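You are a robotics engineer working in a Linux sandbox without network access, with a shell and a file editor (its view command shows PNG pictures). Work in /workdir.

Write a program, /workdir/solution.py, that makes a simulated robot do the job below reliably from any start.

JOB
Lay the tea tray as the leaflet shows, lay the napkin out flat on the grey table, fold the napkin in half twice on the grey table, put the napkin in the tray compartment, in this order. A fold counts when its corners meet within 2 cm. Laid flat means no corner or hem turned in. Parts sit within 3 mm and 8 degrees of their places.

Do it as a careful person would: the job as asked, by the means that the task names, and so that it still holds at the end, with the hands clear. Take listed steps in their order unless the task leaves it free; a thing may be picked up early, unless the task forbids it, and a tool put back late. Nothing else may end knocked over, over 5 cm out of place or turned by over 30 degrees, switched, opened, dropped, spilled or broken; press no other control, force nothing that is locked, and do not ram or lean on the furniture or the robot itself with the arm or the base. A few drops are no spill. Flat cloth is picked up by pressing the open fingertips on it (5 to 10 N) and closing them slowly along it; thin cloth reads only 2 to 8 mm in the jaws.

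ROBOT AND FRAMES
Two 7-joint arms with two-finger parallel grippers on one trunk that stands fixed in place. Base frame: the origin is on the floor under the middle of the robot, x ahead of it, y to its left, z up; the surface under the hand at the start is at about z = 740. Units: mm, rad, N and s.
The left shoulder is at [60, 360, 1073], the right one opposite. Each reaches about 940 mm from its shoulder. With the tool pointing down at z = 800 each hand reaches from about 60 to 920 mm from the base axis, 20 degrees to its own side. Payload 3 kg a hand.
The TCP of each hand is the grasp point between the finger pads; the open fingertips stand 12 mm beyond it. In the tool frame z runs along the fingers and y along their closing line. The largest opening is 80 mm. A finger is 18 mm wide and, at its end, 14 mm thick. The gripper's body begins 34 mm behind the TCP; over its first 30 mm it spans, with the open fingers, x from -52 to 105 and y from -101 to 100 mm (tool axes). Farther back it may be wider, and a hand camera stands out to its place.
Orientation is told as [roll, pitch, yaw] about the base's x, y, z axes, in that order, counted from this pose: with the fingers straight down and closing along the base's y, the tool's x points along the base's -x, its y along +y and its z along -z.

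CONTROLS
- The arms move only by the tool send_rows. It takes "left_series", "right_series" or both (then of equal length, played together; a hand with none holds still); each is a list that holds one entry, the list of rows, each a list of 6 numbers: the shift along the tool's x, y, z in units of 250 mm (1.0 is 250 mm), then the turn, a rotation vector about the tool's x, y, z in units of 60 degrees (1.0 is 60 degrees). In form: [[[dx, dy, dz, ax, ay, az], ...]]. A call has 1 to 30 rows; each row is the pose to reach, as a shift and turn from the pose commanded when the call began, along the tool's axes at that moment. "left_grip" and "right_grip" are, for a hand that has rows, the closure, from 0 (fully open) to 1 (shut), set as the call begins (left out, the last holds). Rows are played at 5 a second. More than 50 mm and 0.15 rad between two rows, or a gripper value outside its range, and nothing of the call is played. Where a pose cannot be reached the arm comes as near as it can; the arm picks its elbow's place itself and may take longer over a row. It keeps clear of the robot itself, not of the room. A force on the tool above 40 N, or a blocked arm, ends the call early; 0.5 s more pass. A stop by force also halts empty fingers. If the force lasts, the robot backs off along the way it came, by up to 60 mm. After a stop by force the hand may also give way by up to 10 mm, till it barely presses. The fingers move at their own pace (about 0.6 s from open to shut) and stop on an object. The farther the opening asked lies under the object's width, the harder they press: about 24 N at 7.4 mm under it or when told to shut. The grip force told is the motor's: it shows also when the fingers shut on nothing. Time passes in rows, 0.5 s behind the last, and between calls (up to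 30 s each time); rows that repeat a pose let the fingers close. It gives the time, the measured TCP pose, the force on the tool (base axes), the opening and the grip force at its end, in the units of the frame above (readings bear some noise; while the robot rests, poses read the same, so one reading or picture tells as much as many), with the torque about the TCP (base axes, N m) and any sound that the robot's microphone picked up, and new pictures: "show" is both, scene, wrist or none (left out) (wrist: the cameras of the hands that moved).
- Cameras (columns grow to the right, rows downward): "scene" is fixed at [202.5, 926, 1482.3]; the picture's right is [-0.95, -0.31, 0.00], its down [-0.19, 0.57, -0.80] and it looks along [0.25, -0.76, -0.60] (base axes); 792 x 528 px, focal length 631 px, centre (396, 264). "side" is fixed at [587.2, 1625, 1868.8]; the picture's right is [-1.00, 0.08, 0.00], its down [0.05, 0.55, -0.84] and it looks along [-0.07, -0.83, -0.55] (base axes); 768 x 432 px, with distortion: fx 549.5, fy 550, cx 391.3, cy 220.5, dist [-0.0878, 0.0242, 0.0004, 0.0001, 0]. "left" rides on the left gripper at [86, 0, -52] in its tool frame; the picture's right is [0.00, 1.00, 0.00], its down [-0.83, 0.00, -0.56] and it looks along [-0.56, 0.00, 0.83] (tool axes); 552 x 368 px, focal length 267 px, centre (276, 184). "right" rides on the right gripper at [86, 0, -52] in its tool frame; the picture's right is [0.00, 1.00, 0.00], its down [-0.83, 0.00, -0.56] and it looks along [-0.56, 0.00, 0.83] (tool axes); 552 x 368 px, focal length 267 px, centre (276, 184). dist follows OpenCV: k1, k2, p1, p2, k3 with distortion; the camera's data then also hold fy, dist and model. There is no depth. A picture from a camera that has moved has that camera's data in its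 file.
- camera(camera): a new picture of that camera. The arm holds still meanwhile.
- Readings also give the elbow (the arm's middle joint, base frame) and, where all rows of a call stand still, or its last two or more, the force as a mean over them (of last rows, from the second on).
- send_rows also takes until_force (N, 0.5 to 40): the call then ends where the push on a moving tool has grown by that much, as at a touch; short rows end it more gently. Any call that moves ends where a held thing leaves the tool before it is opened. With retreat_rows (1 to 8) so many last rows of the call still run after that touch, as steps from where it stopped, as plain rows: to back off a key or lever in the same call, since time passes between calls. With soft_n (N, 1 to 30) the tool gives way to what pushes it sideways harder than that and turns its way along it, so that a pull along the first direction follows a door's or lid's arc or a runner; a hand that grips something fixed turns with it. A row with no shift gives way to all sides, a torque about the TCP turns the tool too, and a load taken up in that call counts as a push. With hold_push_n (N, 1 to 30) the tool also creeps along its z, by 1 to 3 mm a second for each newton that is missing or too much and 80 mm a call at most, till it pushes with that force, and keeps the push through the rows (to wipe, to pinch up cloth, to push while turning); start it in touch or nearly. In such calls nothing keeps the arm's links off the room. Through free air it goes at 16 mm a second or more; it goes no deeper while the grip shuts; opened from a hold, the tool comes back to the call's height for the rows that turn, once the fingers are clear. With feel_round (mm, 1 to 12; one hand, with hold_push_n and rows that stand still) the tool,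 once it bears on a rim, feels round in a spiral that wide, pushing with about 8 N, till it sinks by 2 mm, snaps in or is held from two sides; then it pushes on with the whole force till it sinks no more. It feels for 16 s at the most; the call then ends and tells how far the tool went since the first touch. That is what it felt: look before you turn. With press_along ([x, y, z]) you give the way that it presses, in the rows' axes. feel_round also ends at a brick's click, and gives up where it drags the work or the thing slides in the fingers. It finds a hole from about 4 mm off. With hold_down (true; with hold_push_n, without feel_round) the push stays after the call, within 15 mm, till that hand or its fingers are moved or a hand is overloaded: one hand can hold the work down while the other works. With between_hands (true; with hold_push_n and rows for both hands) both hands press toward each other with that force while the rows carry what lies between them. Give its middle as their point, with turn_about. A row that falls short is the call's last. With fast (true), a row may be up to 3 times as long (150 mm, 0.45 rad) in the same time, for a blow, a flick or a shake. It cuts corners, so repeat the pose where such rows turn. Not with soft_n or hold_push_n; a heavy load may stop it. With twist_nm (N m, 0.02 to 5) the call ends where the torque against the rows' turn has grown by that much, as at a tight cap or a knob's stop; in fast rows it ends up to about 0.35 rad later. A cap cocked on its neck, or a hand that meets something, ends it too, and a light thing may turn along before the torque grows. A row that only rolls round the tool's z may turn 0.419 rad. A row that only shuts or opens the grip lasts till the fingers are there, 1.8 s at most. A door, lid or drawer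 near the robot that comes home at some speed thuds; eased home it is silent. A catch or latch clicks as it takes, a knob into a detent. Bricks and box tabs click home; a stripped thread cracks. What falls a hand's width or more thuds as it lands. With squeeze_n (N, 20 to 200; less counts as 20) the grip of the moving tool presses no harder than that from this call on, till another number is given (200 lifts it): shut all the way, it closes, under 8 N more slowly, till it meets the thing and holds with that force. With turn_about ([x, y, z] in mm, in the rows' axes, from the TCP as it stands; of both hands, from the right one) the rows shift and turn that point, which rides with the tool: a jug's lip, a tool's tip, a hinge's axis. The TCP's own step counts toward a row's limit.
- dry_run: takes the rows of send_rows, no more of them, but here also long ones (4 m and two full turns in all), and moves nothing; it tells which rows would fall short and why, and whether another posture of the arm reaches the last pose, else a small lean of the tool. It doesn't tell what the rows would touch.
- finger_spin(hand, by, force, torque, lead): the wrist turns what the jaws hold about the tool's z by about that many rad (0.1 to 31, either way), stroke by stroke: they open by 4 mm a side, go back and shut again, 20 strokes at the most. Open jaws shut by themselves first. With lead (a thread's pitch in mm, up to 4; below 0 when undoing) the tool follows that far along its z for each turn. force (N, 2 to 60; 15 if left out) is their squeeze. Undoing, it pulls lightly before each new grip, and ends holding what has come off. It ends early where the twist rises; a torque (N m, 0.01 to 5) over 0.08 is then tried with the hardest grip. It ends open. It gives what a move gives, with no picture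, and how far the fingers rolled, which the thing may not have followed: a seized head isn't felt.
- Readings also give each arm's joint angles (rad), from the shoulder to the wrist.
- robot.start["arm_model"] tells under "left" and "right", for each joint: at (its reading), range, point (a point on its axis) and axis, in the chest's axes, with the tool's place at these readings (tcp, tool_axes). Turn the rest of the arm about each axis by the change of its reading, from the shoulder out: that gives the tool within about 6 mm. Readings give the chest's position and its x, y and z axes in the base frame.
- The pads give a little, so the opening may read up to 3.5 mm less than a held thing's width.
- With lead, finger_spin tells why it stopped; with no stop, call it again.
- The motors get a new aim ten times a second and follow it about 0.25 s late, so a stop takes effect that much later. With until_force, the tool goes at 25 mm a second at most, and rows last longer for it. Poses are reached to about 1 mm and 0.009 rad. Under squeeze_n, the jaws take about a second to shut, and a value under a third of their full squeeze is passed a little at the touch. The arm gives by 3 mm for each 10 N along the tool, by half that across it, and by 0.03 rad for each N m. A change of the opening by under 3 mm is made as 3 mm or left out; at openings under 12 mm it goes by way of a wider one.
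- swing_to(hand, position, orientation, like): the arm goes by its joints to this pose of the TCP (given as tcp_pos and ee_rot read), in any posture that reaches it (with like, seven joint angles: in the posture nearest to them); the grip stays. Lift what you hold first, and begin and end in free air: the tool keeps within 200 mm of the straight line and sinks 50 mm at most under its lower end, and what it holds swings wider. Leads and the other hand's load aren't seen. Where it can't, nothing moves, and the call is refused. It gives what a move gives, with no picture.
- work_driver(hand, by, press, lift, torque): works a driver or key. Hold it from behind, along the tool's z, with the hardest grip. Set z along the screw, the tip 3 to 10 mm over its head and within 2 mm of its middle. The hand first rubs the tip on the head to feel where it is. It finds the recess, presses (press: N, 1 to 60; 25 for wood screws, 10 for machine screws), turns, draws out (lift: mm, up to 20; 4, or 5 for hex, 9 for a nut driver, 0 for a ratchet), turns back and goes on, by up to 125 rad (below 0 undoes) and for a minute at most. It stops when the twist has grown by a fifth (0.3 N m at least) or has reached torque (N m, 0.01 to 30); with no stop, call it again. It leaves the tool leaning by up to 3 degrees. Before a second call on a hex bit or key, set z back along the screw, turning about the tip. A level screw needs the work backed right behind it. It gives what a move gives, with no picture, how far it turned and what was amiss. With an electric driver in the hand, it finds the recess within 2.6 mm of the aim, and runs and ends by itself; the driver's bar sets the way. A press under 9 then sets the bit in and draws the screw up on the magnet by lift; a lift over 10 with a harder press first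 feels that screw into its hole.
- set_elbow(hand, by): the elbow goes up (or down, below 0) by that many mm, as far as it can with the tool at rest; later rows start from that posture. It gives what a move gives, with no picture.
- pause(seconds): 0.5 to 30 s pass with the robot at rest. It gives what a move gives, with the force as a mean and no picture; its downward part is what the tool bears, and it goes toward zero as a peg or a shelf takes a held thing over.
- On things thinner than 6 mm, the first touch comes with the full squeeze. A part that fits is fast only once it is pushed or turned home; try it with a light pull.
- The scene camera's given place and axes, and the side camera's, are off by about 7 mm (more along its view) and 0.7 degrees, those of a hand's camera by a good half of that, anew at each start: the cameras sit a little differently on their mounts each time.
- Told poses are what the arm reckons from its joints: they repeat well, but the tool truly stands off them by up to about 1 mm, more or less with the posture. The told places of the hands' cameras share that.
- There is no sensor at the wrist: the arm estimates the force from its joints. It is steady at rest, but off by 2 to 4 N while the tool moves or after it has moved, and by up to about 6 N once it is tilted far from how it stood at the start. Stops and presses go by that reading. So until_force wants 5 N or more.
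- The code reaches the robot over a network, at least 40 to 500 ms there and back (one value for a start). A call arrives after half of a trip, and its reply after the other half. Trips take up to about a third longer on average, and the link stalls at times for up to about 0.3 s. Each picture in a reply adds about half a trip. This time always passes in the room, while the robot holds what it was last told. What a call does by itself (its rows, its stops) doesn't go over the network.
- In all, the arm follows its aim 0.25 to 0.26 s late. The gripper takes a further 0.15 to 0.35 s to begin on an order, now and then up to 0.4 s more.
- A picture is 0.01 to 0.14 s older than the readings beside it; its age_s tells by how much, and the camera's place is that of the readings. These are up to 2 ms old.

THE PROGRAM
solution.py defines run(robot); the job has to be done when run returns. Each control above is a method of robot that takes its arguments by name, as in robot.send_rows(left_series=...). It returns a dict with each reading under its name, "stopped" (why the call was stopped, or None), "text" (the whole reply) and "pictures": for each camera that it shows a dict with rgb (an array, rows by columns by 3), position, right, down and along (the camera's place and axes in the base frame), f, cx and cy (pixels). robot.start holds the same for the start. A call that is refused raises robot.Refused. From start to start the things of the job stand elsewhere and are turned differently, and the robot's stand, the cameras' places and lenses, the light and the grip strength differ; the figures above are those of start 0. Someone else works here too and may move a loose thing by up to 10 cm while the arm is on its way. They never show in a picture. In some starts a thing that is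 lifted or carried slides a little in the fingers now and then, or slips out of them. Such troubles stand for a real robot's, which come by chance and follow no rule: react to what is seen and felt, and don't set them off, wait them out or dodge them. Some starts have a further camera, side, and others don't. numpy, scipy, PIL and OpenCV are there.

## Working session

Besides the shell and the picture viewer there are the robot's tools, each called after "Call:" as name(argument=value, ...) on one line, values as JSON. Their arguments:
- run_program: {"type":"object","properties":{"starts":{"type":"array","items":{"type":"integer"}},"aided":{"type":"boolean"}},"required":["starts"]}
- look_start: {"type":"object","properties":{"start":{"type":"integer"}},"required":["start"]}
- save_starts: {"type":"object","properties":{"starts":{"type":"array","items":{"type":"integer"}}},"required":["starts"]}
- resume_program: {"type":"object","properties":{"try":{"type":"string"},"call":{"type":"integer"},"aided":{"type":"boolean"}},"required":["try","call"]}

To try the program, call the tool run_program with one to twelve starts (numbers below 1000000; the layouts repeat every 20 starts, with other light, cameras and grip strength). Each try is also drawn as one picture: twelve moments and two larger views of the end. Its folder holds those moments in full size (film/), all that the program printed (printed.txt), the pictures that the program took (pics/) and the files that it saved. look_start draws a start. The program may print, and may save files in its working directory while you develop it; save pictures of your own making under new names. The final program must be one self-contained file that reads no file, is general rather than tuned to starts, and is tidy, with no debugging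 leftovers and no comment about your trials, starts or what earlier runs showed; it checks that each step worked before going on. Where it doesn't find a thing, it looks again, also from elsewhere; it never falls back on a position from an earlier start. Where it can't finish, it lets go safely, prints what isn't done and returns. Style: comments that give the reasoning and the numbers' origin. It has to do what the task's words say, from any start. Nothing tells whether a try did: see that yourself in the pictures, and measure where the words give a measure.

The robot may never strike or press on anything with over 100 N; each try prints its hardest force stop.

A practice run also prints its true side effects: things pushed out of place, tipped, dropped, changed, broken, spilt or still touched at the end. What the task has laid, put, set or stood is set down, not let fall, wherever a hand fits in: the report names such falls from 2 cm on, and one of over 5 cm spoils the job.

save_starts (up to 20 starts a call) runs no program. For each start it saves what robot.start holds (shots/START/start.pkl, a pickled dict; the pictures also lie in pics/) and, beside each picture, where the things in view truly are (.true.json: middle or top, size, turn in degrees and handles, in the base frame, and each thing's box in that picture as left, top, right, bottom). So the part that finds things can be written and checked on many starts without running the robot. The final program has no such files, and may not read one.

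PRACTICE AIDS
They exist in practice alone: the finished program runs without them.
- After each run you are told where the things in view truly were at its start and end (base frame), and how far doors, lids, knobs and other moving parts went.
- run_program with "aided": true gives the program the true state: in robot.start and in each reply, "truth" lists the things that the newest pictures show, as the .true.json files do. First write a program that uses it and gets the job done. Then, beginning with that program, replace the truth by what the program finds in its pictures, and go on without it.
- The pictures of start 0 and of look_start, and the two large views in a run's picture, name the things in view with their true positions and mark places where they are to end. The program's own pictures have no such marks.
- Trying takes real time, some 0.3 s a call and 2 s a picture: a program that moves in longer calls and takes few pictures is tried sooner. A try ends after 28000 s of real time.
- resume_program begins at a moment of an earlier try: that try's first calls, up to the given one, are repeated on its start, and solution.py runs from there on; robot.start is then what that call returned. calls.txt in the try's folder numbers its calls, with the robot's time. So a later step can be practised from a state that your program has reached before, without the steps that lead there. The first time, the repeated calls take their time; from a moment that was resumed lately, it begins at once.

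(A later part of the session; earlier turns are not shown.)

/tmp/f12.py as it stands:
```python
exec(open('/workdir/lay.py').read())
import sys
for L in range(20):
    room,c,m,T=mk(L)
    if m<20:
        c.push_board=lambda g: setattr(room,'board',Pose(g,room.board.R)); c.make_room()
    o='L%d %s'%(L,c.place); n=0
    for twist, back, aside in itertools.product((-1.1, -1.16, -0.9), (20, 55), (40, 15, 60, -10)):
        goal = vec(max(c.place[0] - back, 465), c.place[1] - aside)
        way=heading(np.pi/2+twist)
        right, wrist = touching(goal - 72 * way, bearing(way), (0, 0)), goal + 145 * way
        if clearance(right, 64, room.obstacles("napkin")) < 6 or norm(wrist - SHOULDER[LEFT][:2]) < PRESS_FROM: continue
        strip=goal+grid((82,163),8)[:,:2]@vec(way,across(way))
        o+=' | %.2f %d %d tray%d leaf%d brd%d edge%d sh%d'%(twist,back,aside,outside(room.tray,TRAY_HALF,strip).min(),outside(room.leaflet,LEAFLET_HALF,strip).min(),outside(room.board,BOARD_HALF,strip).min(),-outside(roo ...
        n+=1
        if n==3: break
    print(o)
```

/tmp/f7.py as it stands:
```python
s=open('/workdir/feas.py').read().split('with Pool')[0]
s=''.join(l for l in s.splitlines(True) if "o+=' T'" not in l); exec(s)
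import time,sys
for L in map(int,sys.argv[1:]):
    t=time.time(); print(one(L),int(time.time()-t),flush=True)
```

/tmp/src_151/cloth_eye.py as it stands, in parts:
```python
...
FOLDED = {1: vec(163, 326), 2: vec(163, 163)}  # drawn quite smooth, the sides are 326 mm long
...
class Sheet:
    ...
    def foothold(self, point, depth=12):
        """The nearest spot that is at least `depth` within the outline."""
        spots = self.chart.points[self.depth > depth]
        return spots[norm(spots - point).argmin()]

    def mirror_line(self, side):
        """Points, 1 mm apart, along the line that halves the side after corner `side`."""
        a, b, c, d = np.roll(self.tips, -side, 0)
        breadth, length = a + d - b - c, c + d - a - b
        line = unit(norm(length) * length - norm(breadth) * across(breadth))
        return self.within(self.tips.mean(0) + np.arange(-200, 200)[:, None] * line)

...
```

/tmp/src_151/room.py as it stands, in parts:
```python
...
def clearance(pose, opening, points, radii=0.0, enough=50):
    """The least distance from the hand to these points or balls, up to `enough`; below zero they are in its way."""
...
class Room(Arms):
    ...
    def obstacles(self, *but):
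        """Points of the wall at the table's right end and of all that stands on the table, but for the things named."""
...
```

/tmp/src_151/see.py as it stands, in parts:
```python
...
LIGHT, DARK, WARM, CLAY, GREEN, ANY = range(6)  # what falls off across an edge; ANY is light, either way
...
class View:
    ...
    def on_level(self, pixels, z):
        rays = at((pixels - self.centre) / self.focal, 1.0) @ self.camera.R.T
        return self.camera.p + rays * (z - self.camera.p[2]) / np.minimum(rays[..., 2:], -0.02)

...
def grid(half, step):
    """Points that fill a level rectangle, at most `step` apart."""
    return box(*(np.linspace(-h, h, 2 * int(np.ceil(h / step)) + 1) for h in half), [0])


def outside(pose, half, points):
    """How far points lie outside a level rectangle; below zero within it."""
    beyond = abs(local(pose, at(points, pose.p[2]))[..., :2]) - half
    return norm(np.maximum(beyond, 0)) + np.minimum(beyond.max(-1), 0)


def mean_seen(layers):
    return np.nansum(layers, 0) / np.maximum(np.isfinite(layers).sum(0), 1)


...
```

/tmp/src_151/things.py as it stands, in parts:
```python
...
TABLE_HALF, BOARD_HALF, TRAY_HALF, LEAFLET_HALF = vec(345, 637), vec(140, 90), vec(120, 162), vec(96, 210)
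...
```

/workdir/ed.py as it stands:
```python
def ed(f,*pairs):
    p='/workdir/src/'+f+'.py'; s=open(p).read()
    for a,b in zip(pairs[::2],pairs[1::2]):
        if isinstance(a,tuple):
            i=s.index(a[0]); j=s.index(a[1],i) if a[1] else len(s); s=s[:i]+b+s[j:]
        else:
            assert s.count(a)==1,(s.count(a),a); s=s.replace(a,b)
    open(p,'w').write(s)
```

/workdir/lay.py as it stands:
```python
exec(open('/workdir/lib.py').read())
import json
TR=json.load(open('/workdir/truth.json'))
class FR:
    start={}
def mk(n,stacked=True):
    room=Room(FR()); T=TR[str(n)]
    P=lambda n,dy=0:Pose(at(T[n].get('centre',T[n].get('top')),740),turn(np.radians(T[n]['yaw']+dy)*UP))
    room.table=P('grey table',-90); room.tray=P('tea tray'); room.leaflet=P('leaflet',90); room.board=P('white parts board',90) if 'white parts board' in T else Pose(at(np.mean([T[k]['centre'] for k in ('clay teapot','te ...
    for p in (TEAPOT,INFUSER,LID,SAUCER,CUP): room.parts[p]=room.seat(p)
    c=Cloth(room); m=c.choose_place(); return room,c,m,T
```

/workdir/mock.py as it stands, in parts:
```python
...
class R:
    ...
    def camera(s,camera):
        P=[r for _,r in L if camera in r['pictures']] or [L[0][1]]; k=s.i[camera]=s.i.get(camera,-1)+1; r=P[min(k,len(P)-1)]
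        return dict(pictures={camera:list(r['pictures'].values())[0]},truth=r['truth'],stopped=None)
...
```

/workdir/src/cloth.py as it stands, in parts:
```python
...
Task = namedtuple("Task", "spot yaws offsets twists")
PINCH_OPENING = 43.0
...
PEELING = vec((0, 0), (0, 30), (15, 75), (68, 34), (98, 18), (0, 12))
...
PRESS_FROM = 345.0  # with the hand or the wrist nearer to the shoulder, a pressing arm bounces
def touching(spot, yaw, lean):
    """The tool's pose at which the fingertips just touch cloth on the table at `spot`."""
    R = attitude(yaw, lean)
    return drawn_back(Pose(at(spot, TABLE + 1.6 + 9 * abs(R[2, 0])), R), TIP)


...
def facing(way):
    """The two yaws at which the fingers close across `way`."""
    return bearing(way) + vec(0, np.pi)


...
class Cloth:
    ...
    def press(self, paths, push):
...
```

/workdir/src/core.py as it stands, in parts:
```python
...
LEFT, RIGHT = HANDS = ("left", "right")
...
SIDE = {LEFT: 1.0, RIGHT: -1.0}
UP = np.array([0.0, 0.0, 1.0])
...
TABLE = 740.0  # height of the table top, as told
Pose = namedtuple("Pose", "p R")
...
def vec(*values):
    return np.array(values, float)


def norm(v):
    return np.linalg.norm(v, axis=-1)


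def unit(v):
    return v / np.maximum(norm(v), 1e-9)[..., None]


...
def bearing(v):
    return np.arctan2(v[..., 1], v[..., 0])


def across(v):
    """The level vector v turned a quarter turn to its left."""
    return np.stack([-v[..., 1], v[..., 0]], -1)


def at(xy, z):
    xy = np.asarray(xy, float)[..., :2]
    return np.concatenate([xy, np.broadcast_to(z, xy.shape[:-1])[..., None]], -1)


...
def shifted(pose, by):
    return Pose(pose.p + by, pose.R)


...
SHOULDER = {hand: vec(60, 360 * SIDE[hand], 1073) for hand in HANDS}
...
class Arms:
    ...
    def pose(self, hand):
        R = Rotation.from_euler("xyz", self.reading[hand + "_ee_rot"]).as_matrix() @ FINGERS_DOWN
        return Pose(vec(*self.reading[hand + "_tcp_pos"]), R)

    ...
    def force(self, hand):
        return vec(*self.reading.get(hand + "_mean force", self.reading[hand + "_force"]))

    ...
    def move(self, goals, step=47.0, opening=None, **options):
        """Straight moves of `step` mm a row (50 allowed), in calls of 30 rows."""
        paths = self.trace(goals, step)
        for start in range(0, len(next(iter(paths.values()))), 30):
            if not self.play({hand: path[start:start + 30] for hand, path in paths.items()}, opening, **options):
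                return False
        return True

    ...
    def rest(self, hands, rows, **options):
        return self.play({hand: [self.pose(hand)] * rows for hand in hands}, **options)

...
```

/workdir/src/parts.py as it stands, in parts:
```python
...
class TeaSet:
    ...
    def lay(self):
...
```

```bash
cd /workdir && sed -i 's/np.pi\/2+twist/np.pi+twist/; s/n==3/n==3 and L not in (7,9)/' /tmp/f12.py && python3 /tmp/f12.py | sed 's/-1.10 //g'
```

```text
L0 [546. 128.] | 20 15 tray26 leaf32 brd98 edge53 sh470 | 20 -10 tray51 leaf30 brd73 edge53 sh461 | 55 15 tray26 leaf67 brd95 edge18 sh438
L1 [540. 104.] | 20 40 tray27 leaf32 brd89 edge47 sh486 | 20 15 tray49 leaf34 brd64 edge47 sh474 | 20 60 tray9 leaf30 brd109 edge47 sh496
L2 [546.  86.] | 20 40 tray11 leaf42 brd171 edge53 sh500 | 20 15 tray36 leaf40 brd147 edge53 sh488 | 20 60 tray-7 leaf43 brd191 edge53 sh510
L3 [504. 146.] | 20 40 tray20 leaf25 brd77 edge61 sh434 | 20 15 tray45 leaf25 brd52 edge61 sh424 | 20 60 tray0 leaf26 brd97 edge61 sh444
L4 [528. 116.] | 20 40 tray52 leaf22 brd160 edge85 sh469 | 20 15 tray75 leaf22 brd135 edge85 sh458 | 20 60 tray34 leaf22 brd180 edge85 sh479
L5 [498. 116.] | 20 40 tray26 leaf28 brd82 edge55 sh443 | 20 15 tray48 leaf26 brd57 edge55 sh431 | 20 60 tray8 leaf29 brd102 edge55 sh453
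L6 [486. 122.] | 20 40 tray23 leaf24 brd111 edge-6 sh430 | 20 15 tray45 leaf23 brd86 edge-6 sh418 | 20 60 tray6 leaf24 brd131 edge-6 sh440
L7 [450. 236.] | -1.16 20 40 tray4 leaf0 brd92 edge42 sh388 | -1.16 20 15 tray29 leaf-2 brd68 edge42 sh383 | -1.16 20 -10 tray54 leaf-4 brd44 edge42 sh379 | -1.16 55 40 tray4 leaf0 brd92 edge42 sh388 | -1.16 55 15 tray29 leaf-2 brd68 edge42 sh383 | -1.16 55 -10 tray54 leaf-4 brd44 edge42 sh379
L8 [504.  32.] | 20 40 tray-1 leaf33 brd78 edge61 sh495 | 20 15 tray23 leaf35 brd53 edge61 sh480 | 20 -10 tray48 leaf36 brd28 edge61 sh466
L9 [546. 206.] | 20 40 tray23 leaf28 brd85 edge53 sh452 | 20 15 tray46 leaf29 brd61 edge53 sh445 | 20 60 tray5 leaf27 brd105 edge53 sh458 | 20 -10 tray68 leaf33 brd36 edge53 sh440 | 55 40 tray39 leaf63 brd89 edge18 sh418 | 55 15 tray61 leaf64 brd64 edge18 sh411 | 55 60 tray21 leaf62 brd108 edge18 sh425 | 55 -10 tray84 leaf66 brd39 edge18 sh406 | -1.16 20 40 tray31 leaf28 brd91 edge53 sh455 | -1.16 20 15 tray54 leaf29 brd67 edge53 sh449 | -1.16 20 60 tray12 leaf27 brd111 edge53 sh461 | -1.16 20 -10 tray76 leaf30 brd42 edge53 sh444 | -1.16 55 40 tray45 leaf63 brd94 edge18 sh422 | -1.16 55 15 tray68 leaf64 brd70 edge18 sh415 | -1.16 55 -10 tray90 leaf65 brd45 edge18 sh409 | -0.90 20 40 tray0 leaf33 brd70 edge57 sh443 | -0.90 20 15 tray16 leaf42 brd45 edge57 sh436 | -0.90 20 60 tray-13 leaf33 brd90 edge57 sh449 | -0.90 20 -10 tray37 leaf60 brd20 edge57 sh430 | -0.90 55 40 tray18 leaf68 brd73 edge22 sh410 | -0.90 55 15 tray37 leaf73 brd48 edge22 sh402 | -0.90 55 60 tray4 leaf68 brd93 edge22 sh417
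L10 [498. 110.] | 20 40 tray3 leaf36 brd84 edge55 sh446 | 20 15 tray27 leaf34 brd59 edge55 sh434 | 20 60 tray-15 leaf38 brd104 edge55 sh457
L11 [552. 188.] | 20 40 tray78 leaf25 brd85 edge59 sh463 | 20 15 tray100 leaf24 brd61 edge59 sh456 | 20 60 tray60 leaf26 brd104 edge59 sh470
L12 [534. 260.] | 20 40 tray66 leaf28 brd80 edge41 sh428 | 20 15 tray88 leaf27 brd55 edge41 sh424 | 20 60 tray48 leaf29 brd100 edge41 sh432
L13 [480. -46.] | 20 40 tray97 leaf23 brd79 edge42 sh533 | 20 15 tray121 leaf24 brd54 edge42 sh515 | 20 60 tray78 leaf22 brd99 edge42 sh547
L14 [540. 134.] | 20 40 tray16 leaf23 brd161 edge97 sh472 | 20 15 tray38 leaf23 brd137 edge97 sh462 | 20 60 tray0 leaf23 brd180 edge97 sh481
L15 [564. 176.] | 20 40 tray72 leaf41 brd82 edge71 sh478 | 20 15 tray95 leaf43 brd57 edge71 sh471 | 20 60 tray54 leaf40 brd102 edge71 sh485
L16 [480.  38.] | 20 40 tray33 leaf18 brd194 edge-7 sh476 | 20 15 tray56 leaf18 brd169 edge-7 sh461 | 20 60 tray15 leaf18 brd214 edge-7 sh489
L17 [462.   8.] | 20 15 tray88 leaf14 brd141 edge42 sh479 | 20 -10 tray112 leaf12 brd116 edge42 sh464 | 55 15 tray88 leaf14 brd141 edge42 sh479
L18 [540.  80.] | 20 40 tray28 leaf50 brd134 edge47 sh498 | 20 15 tray50 leaf47 brd109 edge47 sh485 | 20 60 tray10 leaf52 brd154 edge47 sh508
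L19 [528. 164.] | 20 40 tray28 leaf23 brd102 edge35 sh449 | 20 15 tray51 leaf23 brd77 edge35 sh440 | 20 60 tray11 leaf23 brd122 edge35 sh457
```

```bash
cd /workdir && python3 - <<'E'
from ed import ed
ed('cloth',
"""            right, wrist = touching(goal - 72 * way, bearing(way), (0, 0)), goal + 145 * way
            if clearance(right, 64, self.room.obstacles("napkin")) < 6 or norm(wrist - SHOULDER[LEFT][:2]) < PRESS_FROM:
                continue
""",
"""            right, wrist = touching(goal - 72 * way, bearing(way), (0, 0)), goal + 145 * way
            strip = goal + (grid(FOLDED[1] / 2, 10)[:, :2] + vec(0, (a - b) / 2)) @ vec(way, across(way))
            if (clearance(right, 64, room.obstacles("napkin")) < 6 or outside(room.tray, TRAY_HALF, strip).min() < 8
                    or norm(wrist - SHOULDER[LEFT][:2]) < PRESS_FROM):
                continue
""",
"""        line = sheet.mirror_line(2)
""","""        room, line = self.room, sheet.mirror_line(2)
""",
"(20, 55), (40, 15, 60, -10)","(20, 55), (40, 15, 30, 60, -10)",
"""        self.room.rest(paths, 2, opening=30)
        self.room.move({hand: path[-len""","""        room.rest(paths, 2, opening=30)
        room.move({hand: path[-len""")
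E
sed -i "s/^    o+=tr(c.stow.*$//" feas.py; (timeout 170 python3 /tmp/f7.py 9 8 2 & timeout 170 python3 /tmp/f7.py 7 10 12; wait)
```

```text
L9 [546. 206.] F 1  [0.5 0.28] -1.1 0 0 20 40 F 2  [0.36 0.0] len 137 d451 mid[487. 157.] edge113 KNOCK 42 [0.28 0.28] 168.0 8
L7 [450. 236.] F 1  [0.5 0.13] -1.16 0 0 20 30 F 2  [0.36 0.0] len 137 d385 mid[461. 237.] edge137 KNOCK 42 [0.28 0.28] 168.0 10
L8 [504.  32.] F 1  [0.28 0.13] -1.1 0 0 20 30 F 2  [0.36 0.0] len 137 d488 mid[445.   3.] edge121 KNOCK 42 [0.28 0.28] 168.0 5
L2 [546.  86.] F 1  [0.13 0.13] -1.1 0 0 20 40 F 2  [0.36 0.0] len 137 d499 mid[487.  33.] edge113 KNOCK 42 [0.28 0.5] 168.0 3
L10 [498. 110.] F 1  [0.0 0.13] -1.1 0 0 20 30 F 2  [0.36 0.0] len 137 d441 mid[439.  57.] edge115 KNOCK 42 [0.28 0.28] 168.0 8
L12 [534. 260.] F 1  [0.5 0.28] -1.1 0 0 55 40 F 2  [0.36 0.0] len 137 d392 mid[475. 207.] edge101 KNOCK 42 [0.28 0.28] 168.0 8
```

```bash
cd /workdir && grep -n -E "^(FOLD|FAILED|SHAPE|REL|STOP|KNOCK)" runs/151_start87/out.txt | cut -c1-150 | head -40; python3 final.py; awk 'length>140' solution.py | cut -c1-60; grep -n "on_level\|gain" solution.py | head -20
```

```text
295:FAILED it is not where the fingers came to take it
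311:FAILED it is not where the fingers came to take it
335:FAILED the fingers did not close on it
356:FAILED it is not where the fingers came to take it
1602:FOLD 1 lean [np.float64(0.5), np.float64(0.13)] -1.16 0 0 20 40
1648:REL1 [4, -8] [6, -6]
1650:SHAPE 1 [165.8 333.8] 0.956
1651:FOLD 2 lean [np.float64(0.28), np.float64(0.0)] len 142
1697:FAILED the fingers have missed the napkin
1711:REL1 [17, 6] [3, 5]
1713:SHAPE 1 [165.6 330.8] 0.965
1714:FOLD 2 lean [np.float64(0.28), np.float64(0.13)] len 136
1762:REL back [22, -9, -4, -9] side [-15, 5, 10, 0] max 36 top 755 open 0.28
1764:KNOCK 42 [np.float64(0.28), np.float64(0.28)] 181.4
1787:REL back [15, -7, -3, -5] side [-17, 6, 10, 0] max 32 top 755 open 0.27
1789:SHAPE 2 [172.9 173. ] 0.941
1822:REL back [21, -9, -15, 2] side [-28, 9, 30, -11] max 68 top 779 open 0.24
1831:REL back [21, -9, -15, 2] side [-28, 9, 30, -11] max 68 top 779 open 0.24
2155 lines; unused: ['on_level'] long: 5
        bright = mean_seen([chart.lay(view, np.minimum(view.
        self.outline = np.column_stack([np.interp(np.arange(
                aways = [at(unit(way * unit(tasks[0].spot - 
        if not self.room.move({hand: [shifted(path[0], z * U
                    sheet.foothold(edge, 28), facing(across(
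304:    def on_level(self, pixels, z):
395:            count += (0.25 + 0.75 * visible).sum((1, 2))  # what is out of sight counts a little against it
1114:            # Measured against a seat that is now hidden, the error is larger than when it was laid.
1301:        # Someone may have moved the part meanwhile: look once more above it, and again round it before closing.
1521:# In the compartment the hand goes back, which lays the short flap beyond the pinch out forward, and ahead again till the tail is taut.
1819:        """Pinches up a ridge across a fold, which makes a small flap spring out, and spreads the ridge again."""
1843:                shifts, gain = np.zeros((4, 2)), 0
1855:                    gain = span - now
1856:                gain += 0.3 * np.sum(norm(wanted) - norm(wanted - shifts)) + 5 * share * buried[which].sum()
1860:                yield gain, self.drag, tuple(which), [stroke(sheet.foothold(tips[k]), shifts[k], twist=twists[k]) for k in which], 0
1917:        """Does the most promising thing, looks again, and so on till the napkin lies flat in its place.
1919:        A choice is: its gain (about the mm of cloth it may win), its action, what it is aimed at, its tasks and the opening.
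1937:            choices = [(gain * 0.85 ** min(stalled, 6), *rest) for gain, *rest in self.pulls(sheet)]
1944:            for gain, action, aim, tasks, opening in sorted(choices, key=lambda choice: -choice[0] * 0.35 ** tried[choice[1:3]]):
```

```bash
cd /workdir && sed -n '1660,1697p' runs/151_start87/out.txt | cut -c1-215; sed -n '/def move/,/def swing/p' src/core.py
```

```text
  #1078 send_rows {'hold_push_n': 15.0}  L[431.5,277.5,755.3][-0.0,-0.27,-1.17] w43.1 F[-1.57,1.14,11.71] R[488.3,145.3,754.4][0.0,-0.0,1.97] w42.8 F[-1.2,0.36,9.58] t2104.5 stopped in row 3 (left hand): the force o
  #1079 send_rows {'hold_push_n': 15.0}  L[432.4,277.9,755.9][0.0,-0.27,-1.18] w43.0 F[-1.37,1.14,12.31] R[489.0,146.6,754.4][0.0,-0.0,1.97] w42.8 F[-0.96,-0.46,10.19] t2105.9 stopped in row 3 (left hand): the force
  #1080 send_rows {'hold_push_n': 15.0}  L[433.0,278.3,755.9][-0.0,-0.26,-1.18] w43.0 F[-1.0,1.19,11.73] R[490.8,148.4,754.8][0.0,-0.0,1.97] w42.8 F[-0.61,0.02,6.63] t2107.6 stopped in row 3 (left hand): the force o
  #1081 send_rows {'right_grip': 0.6375, 'left_grip': 0.6375, 'hold_push_n': 15.0}  L[433.4,278.0,755.7][-0.0,-0.26,-1.18] w28.1 F[-0.4,-0.9,-1.8] R[491.2,149.4,754.7][0.0,-0.0,1.97] w27.8 F[1.9,0.7,1.4] t2109.2 sto
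  #1082 send_rows   L[432.6,278.0,755.5][0.0,-0.28,-1.17] w27.8 F[2.8,-1.9,3.6] R[487.5,145.6,754.1][-0.0,-0.0,1.97] w27.8 F[0.2,2.6,4.8] t2110.7   rt2961 
  #1083 send_rows {'hold_push_n': 15.0}  L[433.1,278.9,756.0][0.0,-0.28,-1.17] w28.1 F[-1.13,1.46,12.99] R[488.4,146.2,754.6][-0.0,-0.0,1.97] w27.8 F[-0.79,1.43,9.26] t2111.8 stopped in row 3 (left hand): the force 
  #1084 send_rows {'hold_push_n': 15.0}  L[433.3,279.5,755.4][-0.0,-0.27,-1.17] w28.1 F[-1.51,1.11,11.5] R[489.0,147.1,754.5][-0.0,-0.0,1.97] w27.8 F[-0.94,-0.74,6.98] t2113.1 stopped in row 3 (left hand): the force
  #1085 send_rows {'hold_push_n': 15.0}  L[434.4,279.8,755.4][0.0,-0.27,-1.17] w28.1 F[-0.79,0.38,6.75] R[490.8,149.1,754.7][-0.0,-0.0,1.97] w27.8 F[-1.72,-0.27,9.75] t2114.4 stopped in row 3 (left hand): the force 
  #1086 send_rows {'right_grip': 0.6375, 'left_grip': 0.6375, 'hold_push_n': 15.0}  L[435.2,279.5,755.4][0.0,-0.28,-1.17] w28.1 F[-1.35,1.87,9.22] R[491.3,149.5,754.5][-0.0,-0.0,1.97] w27.8 F[-1.32,0.47,5.83] t2115.
  #1087 send_rows   L[433.1,278.0,755.3][0.0,-0.28,-1.17] w27.8 F[2.5,0.7,5.0] R[488.6,146.1,754.4][-0.0,-0.01,1.97] w27.8 F[0.5,3.0,5.0] t2117.2   rt2988 
  #1088 send_rows {'hold_push_n': 15.0}  L[432.6,278.4,755.1][-0.0,-0.27,-1.17] w28.1 F[0.86,1.44,13.59] R[488.6,146.2,754.6][-0.0,-0.01,1.97] w27.8 F[-0.42,2.52,11.16] t2118.9 stopped in row 3 (left hand): the forc
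  #1089 send_rows {'hold_push_n': 15.0}  L[432.5,278.5,755.3][-0.0,-0.27,-1.17] w28.1 F[-1.22,0.6,10.27] R[489.9,147.4,754.5][-0.0,-0.01,1.97] w27.8 F[-1.49,-0.61,8.65] t2120.1 stopped in row 3 (left hand): the forc
  #1090 send_rows {'hold_push_n': 15.0}  L[433.9,278.0,755.1][0.0,-0.27,-1.18] w28.2 F[-0.97,1.15,12.61] R[490.7,148.6,754.2][-0.0,-0.01,1.97] w28.0 F[-1.11,-0.38,12.04] t2121.4   rt3005 
  #1091 send_rows {'right_grip': 0.6375, 'left_grip': 0.6375, 'hold_push_n': 15.0}  L[434.4,278.1,755.1][0.0,-0.27,-1.18] w28.3 F[-1.01,0.95,16.96] R[490.8,148.7,754.2][-0.0,-0.01,1.97] w28.0 F[-0.7,-0.83,14.9] t212
  #1092 send_rows   L[434.2,277.5,763.8][0.0,-0.27,-1.18] w28.1 F[0.7,0.6,-2.6] R[489.8,147.8,761.3][-0.0,-0.01,1.97] w27.8 F[-0.3,2.1,-1.7] t2124.3   rt3020 
  #1093 send_rows {'right_grip': 0.19999999999999996, 'left_grip': 0.19999999999999996}  L[434.3,277.5,763.8][0.0,-0.27,-1.18] w64.1 F[0.7,0.58,-2.54] R[489.8,147.7,761.2][-0.0,-0.01,1.97] w63.8 F[-0.39,2.11,-1.64] 
  #1094 send_rows   L[431.8,277.5,755.1][0.0,-0.28,-1.17] w64.1 F[0.4,0.0,8.6] R[488.4,145.3,754.4][-0.0,-0.01,1.97] w63.8 F[-1.2,2.3,3.4] t2128.3   rt3030 
  #1095 send_rows {'hold_push_n': 15.0}  L[431.9,278.8,756.3][-0.0,-0.28,-1.17] w64.1 F[-1.11,0.46,10.74] R[488.9,145.7,754.7][-0.0,-0.0,1.97] w63.8 F[-1.26,1.16,7.69] t2129.4 stopped in row 2 (left hand): the force
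  #1096 send_rows {'hold_push_n': 15.0}  L[433.0,278.5,755.5][-0.0,-0.28,-1.17] w64.2 F[-1.03,1.02,10.78] R[489.1,146.2,754.6][-0.0,-0.0,1.97] w63.8 F[-1.18,-0.41,7.62] t2130.7 stopped in row 3 (left hand): the forc
  #1097 send_rows {'hold_push_n': 15.0}  L[434.0,278.7,755.5][-0.0,-0.28,-1.17] w64.1 F[-0.24,0.6,10.82] R[490.0,147.3,754.6][-0.0,-0.0,1.97] w63.8 F[-0.73,0.0,8.01] t2132.5 stopped in row 3 (left hand): the force o
  #1098 send_rows {'right_grip': 0.625, 'left_grip': 0.625, 'hold_push_n': 15.0}  L[434.9,278.6,755.5][-0.0,-0.27,-1.17] w30.1 F[0.4,-0.8,0.2] R[490.4,148.4,754.4][0.0,-0.0,1.97] w42.8 F[-0.3,1.1,0.2] t2133.7 stoppe
  #1099 send_rows   L[432.8,278.1,755.3][0.0,-0.28,-1.17] w29.8 F[2.4,1.1,7.6] R[488.2,145.4,754.3][-0.0,-0.01,1.97] w29.2 F[-0.3,1.7,2.4] t2135.0   rt3055 
  #1100 send_rows {'hold_push_n': 15.0}  L[432.7,278.3,755.2][0.0,-0.28,-1.17] w30.1 F[-0.85,0.97,13.21] R[488.7,145.8,754.8][-0.0,-0.01,1.97] w29.2 F[-1.38,0.45,9.45] t2136.3 stopped in row 3 (left hand): the force
  #1101 send_rows {'hold_push_n': 15.0}  L[433.7,278.7,755.2][0.0,-0.28,-1.17] w30.1 F[-0.9,0.9,10.45] R[489.5,147.0,754.5][-0.0,-0.01,1.97] w29.2 F[-0.91,-0.2,7.41] t2137.8 stopped in row 3 (left hand): the force o
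  #1102 send_rows {'hold_push_n': 15.0}  L[434.3,278.8,755.5][0.0,-0.27,-1.17] w30.2 F[-1.58,0.09,12.3] R[490.2,147.7,754.4][-0.0,-0.01,1.97] w29.2 F[-1.35,0.02,8.82] t2139.2 stopped in row 3 (left hand): the force 
  #1103 send_rows {'right_grip': 0.625, 'left_grip': 0.625, 'hold_push_n': 15.0}  L[435.3,278.1,755.1][0.0,-0.27,-1.17] w30.4 F[-0.21,0.66,13.49] R[491.0,149.1,754.3][-0.0,-0.01,1.97] w29.3 F[-0.79,-0.07,9.4] t2140.
  #1104 send_rows   L[435.8,278.1,764.1][0.0,-0.27,-1.17] w30.1 F[2.3,0.1,-2.8] R[490.0,148.1,760.8][-0.0,-0.01,1.97] w29.2 F[0.9,1.5,-1.1] t2142.6   rt3085 
  #1105 send_rows   L[431.0,277.6,766.4][0.01,-0.28,-1.17] w30.1 F[2.8,0.0,-2.3] R[487.3,144.5,764.1][-0.0,0.0,1.97] w29.2 F[0.8,1.1,-0.8] t2143.7   rt3088 
  #1106 send_rows {'right_grip': 1.0, 'left_grip': 1.0}  L[431.1,277.7,766.4][-0.0,-0.28,-1.17] w0.0 F[2.58,-0.16,-2.3] R[487.5,144.5,764.5][-0.0,0.0,1.97] w2.3 F[0.84,1.02,-0.44] t2145.6   rt3094 
  #1107 camera {'camera': 'right'}    rt3096 
  #1108 camera {'camera': 'left'}    rt3097 
SHUT0 [169, -156, -162, 161]
SHUT ['r', 'l'] off [1.1, 1.2] w [2.3, 0.0] draw [-20, 25, 29, -29] lat [18, 13, 15, 19]
  #1109 send_rows   L[431.3,277.4,786.2][0.01,-0.28,-1.17] w0.0 F[1.8,0.5,-3.9] R[488.0,143.8,783.7][0.0,0.0,1.97] w2.3 F[-0.2,1.2,-0.4] t2147.6   rt3102 
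  #1110 send_rows   L[431.0,277.4,755.7][0.0,-0.28,-1.17] w0.0 F[1.4,0.5,-0.1] R[488.8,147.1,761.8][-0.01,-0.0,1.96] w2.4 F[-0.2,1.1,13.8] t2149.5   rt3107 
  #1111 send_rows {'hold_push_n': 15.0}  L[432.5,276.2,755.3][0.0,-0.28,-1.17] w0.0 F[-0.25,1.06,14.07] R[488.8,147.5,761.7][-0.01,-0.0,1.96] w2.4 F[-0.7,0.26,14.77] t2151.1   rt3112 
  #1112 send_rows {'right_grip': 0.19999999999999996, 'left_grip': 0.19999999999999996, 'hold_push_n': 15.0}  L[432.8,277.6,754.8][0.0,-0.27,-1.17] w64.4 F[-5.8,3.1,39.6] R[487.5,145.1,754.6][0.0,-0.0,1.96] w64.3 F[
FAILED the fingers have missed the napkin
    def move(self, goals, step=47.0, opening=None, **options):
        """Straight moves of `step` mm a row (50 allowed), in calls of 30 rows."""
        paths = self.trace(goals, step)
        for start in range(0, len(next(iter(paths.values()))), 30):
            if not self.play({hand: path[start:start + 30] for hand, path in paths.items()}, opening, **options):
                return False
        return True

    def shift(self, hands, by, **options):
        return self.move({hand: shifted(self.pose(hand), by) for hand in hands}, **options)

    def rest(self, hands, rows, **options):
        return self.play({hand: [self.pose(hand)] * rows for hand in hands}, **options)

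    def swing(self, hand, goal):
```

```bash
cd /workdir && sed -n '/^class Arms/,/def move/p' src/core.py; sed -n '/def on_level/,/^$/p' src/see.py; grep -n on_level src/*.py *.py | grep -v solution | head -5
```

```text
class Arms:
    """Moves the two hands through poses given in the base frame."""

    def __init__(self, robot):
        self.robot = robot
        self.reading = robot.start

    def pose(self, hand):
        R = Rotation.from_euler("xyz", self.reading[hand + "_ee_rot"]).as_matrix() @ FINGERS_DOWN
        return Pose(vec(*self.reading[hand + "_tcp_pos"]), R)

    def width(self, hand):
        return self.reading[hand + "_width"]

    def force(self, hand):
        return vec(*self.reading.get(hand + "_mean force", self.reading[hand + "_force"]))

    def series(self, paths):
        arguments = {}
        for hand, path in paths.items():
            now = self.pose(hand)
            arguments[hand + "_series"] = [[
                [*(now.R.T @ (pose.p - now.p) / 250),
                 *(Rotation.from_matrix(now.R.T @ pose.R).as_rotvec() / (np.pi / 3))] for pose in path]]
        return arguments

    def play(self, paths, opening=None, **options):
        """One call of send_rows. True if it was neither stopped nor fell short."""
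        arguments = self.series(paths)
        if opening is not None:
            arguments.update({hand + "_grip": float(np.clip(1 - opening / 80, 0, 1)) for hand in paths})
        self.reading = self.robot.send_rows(**arguments, **options)
        return self.reading["stopped"] is None and not any("out of reach" in key for key in self.reading)

    def trace(self, goals, step):
        """Rows through each hand's waypoints; the hands pass their waypoints together."""
        goals = {hand: [goal] if isinstance(goal, Pose) else list(goal) for hand, goal in goals.items()}
        paths = {hand: [self.pose(hand)] for hand in goals}
        for leg in zip(*goals.values()):
            count = max(rows_needed(hand, paths[hand][-1], goal, step) for hand, goal in zip(goals, leg))
            for hand, goal in zip(goals, leg):
                paths[hand] += between(hand, paths[hand][-1], goal, np.arange(1, count + 1) / count)
        return {hand: path[1:] for hand, path in paths.items()}

    def move(self, goals, step=47.0, opening=None, **options):
    def on_level(self, pixels, z):
        rays = at((pixels - self.centre) / self.focal, 1.0) @ self.camera.R.T
        return self.camera.p + rays * (z - self.camera.p[2]) / np.minimum(rays[..., 2:], -0.02)

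src/see.py:89:    def on_level(self, pixels, z):
```

```bash
cd /workdir && python3 - <<'E'
from ed import ed
ed('cloth',
"""    def press(self, paths, push):
        room = self.room
""","""    def press(self, paths, push):
        \"\"\"Presses the fingertips on the table. False if an arm bounces.\"\"\"
        room = self.room
""",
"""            room.rest(paths, 3, hold_push_n=push)
            if all(room.force(hand)[2] > push - 2.5 for hand in paths):
                break
""","""            if not room.rest(paths, 3, hold_push_n=push):
                return False
            if all(room.force(hand)[2] > push - 2.5 for hand in paths):
                break
        return True
""",
"""        for _ in range(3):  # a bounce of the arm halts the fingers part of the way
            self.press(paths, push)
            if self.room.rest(paths, 2, opening=opening, hold_push_n=push):
                break
""","""        room = self.room
        if self.press(paths, push) and room.rest(paths, 2, opening=opening, hold_push_n=push):
            return
        for _ in range(4):  # an arm that bounces under force control presses by its own give instead
            room.move({hand: [self.loaded(hand, path[0], push)] * 3 for hand, path in paths.items()}, step=1.5)
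            if min(room.force(hand)[2] for hand in paths) > push - 4 and room.rest(paths, 5, opening=opening):
                return

    def loaded(self, hand, pose, push):
        \"\"\"The pose at the height at which this hand, now in touch, bears on the table with `push`; it gives by 0.3 mm a newton.\"\"\"
        return Pose(at(pose.p, self.room.pose(hand).p[2] + 0.3 * (self.room.force(hand)[2] - push)), pose.R)
""",
"""        # The fingers have to pass just clear of the table; the arm gives by 0.3 mm for each newton.
        levels = {hand: room.pose(hand).p[2] + 0.3 * (room.force(hand)[2] - 2.5) for hand in paths}
        room.move({hand: [Pose(at(path[k].p, levels[hand]), path[k].R) for k in (0, -1, -1, 0)] for hand, path in paths.items()}, step=3)
""","""        room.move({hand: [self.loaded(hand, path[k], 2.5) for k in (0, -1, -1, 0)] for hand, path in paths.items()}, step=3)
""",
"""        if not self.room.move({hand: [shifted(path[0], z * UP) for z in (85, 85, 85, 25, 4)] for hand, path in paths.items()}, opening=opening):
""","""        down = {hand: [shifted(path[0], z * UP) for z in (85, 85, 85, 25, 4)] for hand, path in paths.items()}
        if not self.room.move(down, opening=opening):
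""",
"""                aways = [at(unit(way * unit(tasks[0].spot - tasks[1].spot) + vec(0, 0.7 * SIDE[hand])), 0) for hand, way in zip(hands, (1, -1))]
""","""                span = unit(tasks[0].spot - tasks[1].spot)
                aways = [at(unit(way + vec(0, 0.7 * SIDE[hand])), 0) for hand, way in zip(hands, (span, -span))]
""",
"""                yield hem / 2 + min(most, 40) / 3, self.unfurl, part, [Task(
                    sheet.foothold(edge, 28), facing(across(normal)), PEELING @ vec(at(-normal, 0), UP), np.zeros(len(PEELING)))], PINCH_OPENING
""","""                peel = Task(sheet.foothold(edge, 28), facing(across(normal)), PEELING @ vec(at(-normal, 0), UP), np.zeros(len(PEELING)))
                yield hem / 2 + min(most, 40) / 3, self.unfurl, part, [peel], PINCH_OPENING
""")
ed('see',"""    def on_level(self, pixels, z):
        rays = at((pixels - self.centre) / self.focal, 1.0) @ self.camera.R.T
        return self.camera.p + rays * (z - self.camera.p[2]) / np.minimum(rays[..., 2:], -0.02)

""","")
ed('room',"""        bright = mean_seen([chart.lay(view, np.minimum(view.channels[LIGHT] / np.median(view.channels[LIGHT]), 0.9), TABLE) for view in views])
""","""        bright = mean_seen([chart.lay(view, np.minimum(view.channels[LIGHT] / np.median(view.channels[LIGHT]), 0.9), TABLE)
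                            for view in views])
""")
ed('cloth_eye',"""        self.outline = np.column_stack([np.interp(np.arange(1, walked[-1]), walked, column) for column in ring.T])  # anticlockwise, 1 mm apart
""","""        # Anticlockwise, 1 mm apart.
        self.outline = np.column_stack([np.interp(np.arange(1, walked[-1]), walked, column) for column in ring.T])
""")
E
./build.sh && cat mock.py | head -40; cat src/dev.py | cut -c1-260
```

```text
2294 solution.py
# mock.py RUN_N : smoke test of solution.py with an ideal fake robot that replays the logged pictures
import sys,os,pickle,numpy as np,time
from scipy.spatial.transform import Rotation as Ro
run,n=sys.argv[1].split('_'); L=pickle.load(open(f'/workdir/runs/{run}_start{n}/log.pkl','rb'))
skip=int(sys.argv[2]) if len(sys.argv)>2 else 0
L=[l for l in L if int(l[0].split()[0][1:])>=skip]
os.makedirs('/tmp/m_start'+n,exist_ok=True); os.chdir('/tmp/m_start'+n)
D=np.diag([-1.,1,-1])
class R:
    class Refused(Exception): pass
    def __init__(s):
        s.st=dict(L[0][1]['state']); s.st={k:v for k,v in s.st.items() if 'reach' not in k}; s.st['stopped']=None; s.start=dict(s.st,truth=L[0][1]['truth']); s.i={}; s.n=0
    def out(s):
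        s.n+=1
        if s.n>1500: raise SystemExit('too many calls')
        return dict(s.st,text='')
    def camera(s,camera):
        P=[r for _,r in L if camera in r['pictures']] or [L[0][1]]; k=s.i[camera]=s.i.get(camera,-1)+1; r=P[min(k,len(P)-1)]
        return dict(pictures={camera:list(r['pictures'].values())[0]},truth=r['truth'],stopped=None)
    def swing_to(s,hand,position,orientation,like=None):
        s.st[hand+'_tcp_pos']=position; s.st[hand+'_ee_rot']=orientation; return s.out()
    def pause(s,seconds): return s.out()
    def send_rows(s,**k):
        for h in('left','right'):
            if h+'_series' in k:
                rows=np.array(k[h+'_series'][0]); assert 1<=len(rows)<=30,len(rows)
                assert np.linalg.norm(np.diff(np.vstack([np.zeros(6),rows])[:,:3],axis=0),axis=1).max()*250<=50*(3 if k.get('fast') else 1)
                M=Ro.from_euler('xyz',s.st[h+'_ee_rot']).as_matrix()@D
                s.st[h+'_tcp_pos']=(s.st[h+'_tcp_pos']+M@rows[-1,:3]*250).tolist()
                s.st[h+'_ee_rot']=Ro.from_matrix(M@Ro.from_rotvec(rows[-1,3:]*np.pi/3).as_matrix()@D).as_euler('xyz').tolist()
                if h+'_grip' in k: s.st[h+'_width']=max(80*(1-k[h+'_grip']),2)
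                s.st[h+'_force']=[0,0,k.get('hold_push_n',0)]
        return s.out()
g={}; exec(compile(open('/workdir/solution.py').read(),'/workdir/solution.py','exec'),g); t=time.time(); r=R(); g['run'](r)
o=open('out.txt').read() if os.path.exists('out.txt') else ''; print('calls',r.n,'time %.0f'%(time.time()-t),o[o.index('Traceback'):][-900:] if 'Traceback' in o else 'ok')

# ---- dev harness
import pickle as _pk, time as _tm, traceback as _tb
np.set_printoptions(suppress=True,precision=1,linewidth=220)
_out=open('out.txt','w')
def dbg(*a):
    _out.write(' '.join(('%.3g'%x if abs(x)<100 else '%.1f'%x) if isinstance(x,(float,np.floating)) else str(x) for x in a)+'\n'); _out.flush()
class _Jpg:
    def __init__(s,im): s.b=cv2.imencode('.jpg',im,[cv2.IMWRITE_JPEG_QUALITY,97,cv2.IMWRITE_JPEG_SAMPLING_FACTOR,cv2.IMWRITE_JPEG_SAMPLING_FACTOR_444])[1]
    def __reduce__(s): return eval,("__import__('cv2').imdecode(b,1)",{'b':s.b})
class Spy:
    def __init__(s,robot):
        s._r=robot; s.Refused=robot.Refused; s.log=[]; s.n=0; s.tag=''; s.truth={}
        s.start=robot.start
        if 'left_tcp_pos' not in s.start: s.start=robot.pause(seconds=0.5); s.n+=1
        s.state=s.start; s._t(s.start); s.t0=_tm.time(); s.tl=_tm.process_time()
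    def _t(s,r):
        for t in r.get('truth') or []: s.truth[t['name']]=t
    def __getattr__(s,name):
        f=getattr(s._r,name)
        def g(**k):
            cpu=_tm.process_time()-s.tl
            try: r=f(**k)
            except s.Refused as e:
                s.n+=1; dbg('  #%d'%s.n,name,'REFUSED',str(e)[:300]); s.tl=_tm.process_time(); raise
            s.n+=1; s._t(r)
            if 'clock' in r: s.state={a:b for a,b in r.items() if a not in('pictures','truth','text')}
            txt=''
            if 'clock' in r:
                for h in HANDS:
                    if h+'_series' in k or k.get('hand')==h or name=='pause':
                        txt+=' %s%s%s w%.1f F%s'%(h[0].upper(),np.round(r[h+'_tcp_pos'],1).tolist(),np.round(r[h+'_ee_rot'],2).tolist(),r[h+'_width'],r.get(h+'_mean force',r[h+'_force']))
                txt=txt.replace(', ',',')+' t%.1f'%r['clock']
            ex={a:b for a,b in k.items() if 'series' not in a and a not in('position','orientation')}
            bad={a:b for a,b in r.items() if 'reach' in a or 'short' in a or 'sound' in a or 'heard' in a or 'micro' in a}
            dbg('  #%d'%s.n,name,ex or '',txt,r['stopped'] or '',bad or '','rt%.0f'%(_tm.time()-s.t0),'cpu%.1f'%cpu if cpu>.5 else '')
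            for c,p in (r.get('pictures') or {}).items():
                p=dict(p,rgb=_Jpg(p['rgb']))
                s.log.append(('#%d %s'%(s.n,s.tag),{'pictures':{c:p},'state':s.state,'truth':r.get('truth')}))
            s.tl=_tm.process_time()
            return r
        return g
    def nap(s):
        t=s.truth['napkin']; c=np.array(t['own_corners'])
        dbg('NAP',c.astype(int).tolist(),t['lies_open'],t['top_z'],norm(c-np.roll(c,-1,0)),{k:v for k,v in t.items() if k not in('name','centre','corners','own_corners','lies_open','top_z','box')} or ''); return c
_run=run
def run(robot):
    global SPY
    SPY=Spy(robot)
    try: _run(SPY)
    except Exception:
        dbg(_tb.format_exc()); print(_tb.format_exc()[-80:])
    finally: _pk.dump(SPY.log,open('log.pkl','wb'))
_NAMES={'teapot':'clay teapot','infuser':'tea infuser','lid':'teapot lid','saucer':'cup saucer','cup':'tea cup','tray':'tea tray','board':'white parts board','table':'grey table','leaflet':'leaflet'}
def off(thing,pose):
    if pose is None: return 'none'
    n=thing if isinstance(thing,str) else thing.name; t=SPY.truth.get(_NAMES[n])
    c=pose.p if isinstance(thing,str) else apply(pose,thing.middle)
    y=np.degrees(bearing(pose.R[:,0])); tl=np.degrees(tilt_of(pose))
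    if not t: return '@%s y%.0f t%.0f'%(c,y,tl)
    e=c-vec(*t.get('centre',t.get('top')))
    return '@%s err%s'%(c.round().astype(int),e[:2] if isinstance(thing,str) else e)+(' y%.1f/%.0f'%(y,t['yaw']) if n in('teapot','tray','leaflet') else '')+('' if isinstance(thing,str) else ' t%.1f/%.0f'%(tl,t['tilt']))

import os as _os
START=int(_os.getcwd().split('start')[-1]) if 'start' in _os.getcwd() else 0
VARIANT=START//20%2
_NS=[0]
def seen(s,k=4):
    for i in range(1,k+1): SPY.log[-i]=(SPY.log[-i][0].strip()+' top%d.'%_NS[0],SPY.log[-i][1])
    dbg('SEE',_NS[0],'call',SPY.n,'spread',s.spread,[(k.tip.round().astype(int).tolist(),round(float(k.sure),2)) for k in s.handles]); _NS[0]+=1
    if 'napkin' in SPY.truth:
        c=SPY.last=SPY.nap()
        if 'lead' in SPY.__dict__: dbg(rel())
    return ''
def rel():
    c=np.array(SPY.truth['napkin']['own_corners']); lead=SPY.lead; d=c[:,:2]-c[:,:2].mean(0); D=norm(c[:,None]-c)
    if D.max()>250: return 'REL1 %s %s'%tuple((vec(-lead,across(lead))@(c[a]-c[b])[:2]).round().astype(int).tolist() for a,b in(((1,0),(2,3)) if D[0,1]<D[0,3] else ((3,0),(2,1))))
    if c[:,2].mean()>760 or SPY.truth['napkin']['top_z']>870: return 'HANG %s'%(SPY.truth['napkin']['top_z']-c[:,2]).astype(int).tolist()
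    return 'REL back %s side %s max %.0f top %.0f open %s'%((-d@lead).round().astype(int).tolist(),(d@across(lead)).round().astype(int).tolist(),D.max(),SPY.truth['napkin']['top_z'],SPY.truth['napkin']['lies_open'])
def pic(room,h,tag):
    if not SPY.truth or 'lead' not in SPY.__dict__: return ''
    SPY.tag=tag; room.robot.camera(camera=h); SPY.tag=''
    return 'PIC %s w %s %s'%(tag,room.width(h),rel())
def shut(room,paths,spot,lead):
    SPY.lead=lead; [pic(room,h,'shut') for h in paths]
    d=(np.array(SPY.truth['napkin']['own_corners'])-SPY.last)[:,:2] if SPY.truth else np.zeros((4,2))
    dbg('SHUT0',((SPY.last[:,:2]-fingertips(min((room.pose(h) for h in paths),key=lambda p:norm(p.p-SPY.last.mean(0)))))@lead).round().astype(int).tolist()) if SPY.truth else 0
    return 'SHUT %s off %s w %s draw %s lat %s'%([h[0] for h in paths],[round(float((fingertips(room.pose(h))-spot)@lead),1) for h in paths],[room.width(h) for h in paths],(d@lead).round().astype(int).tolist(),(d@across(lead)).round().astype(int).tolist())
```

```bash
cd /workdir && python3 final.py && cp -r src /tmp/src_155 && (timeout 50 python3 mock.py 151_80 | tail -3 & timeout 50 python3 /tmp/f7.py 0; wait); python3 -m pyflakes solution.py 2>&1 | head
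```

```text
2163 lines; unused: [] long: 0
L0 [546. 128.] F 1  [0.5 0.28] -1.1 0 0 20 15 F 2  [0.36 0.0] len 137 d469 mid[487.  75.] edge113 KNOCK 42 [0.28 0.5] 168.0 5
Not done, nor what comes after it: the teapot is not in its place: the tea tray is not to be seen
calls 41 time 41 ok
python3.13: No module named pyflakes
```

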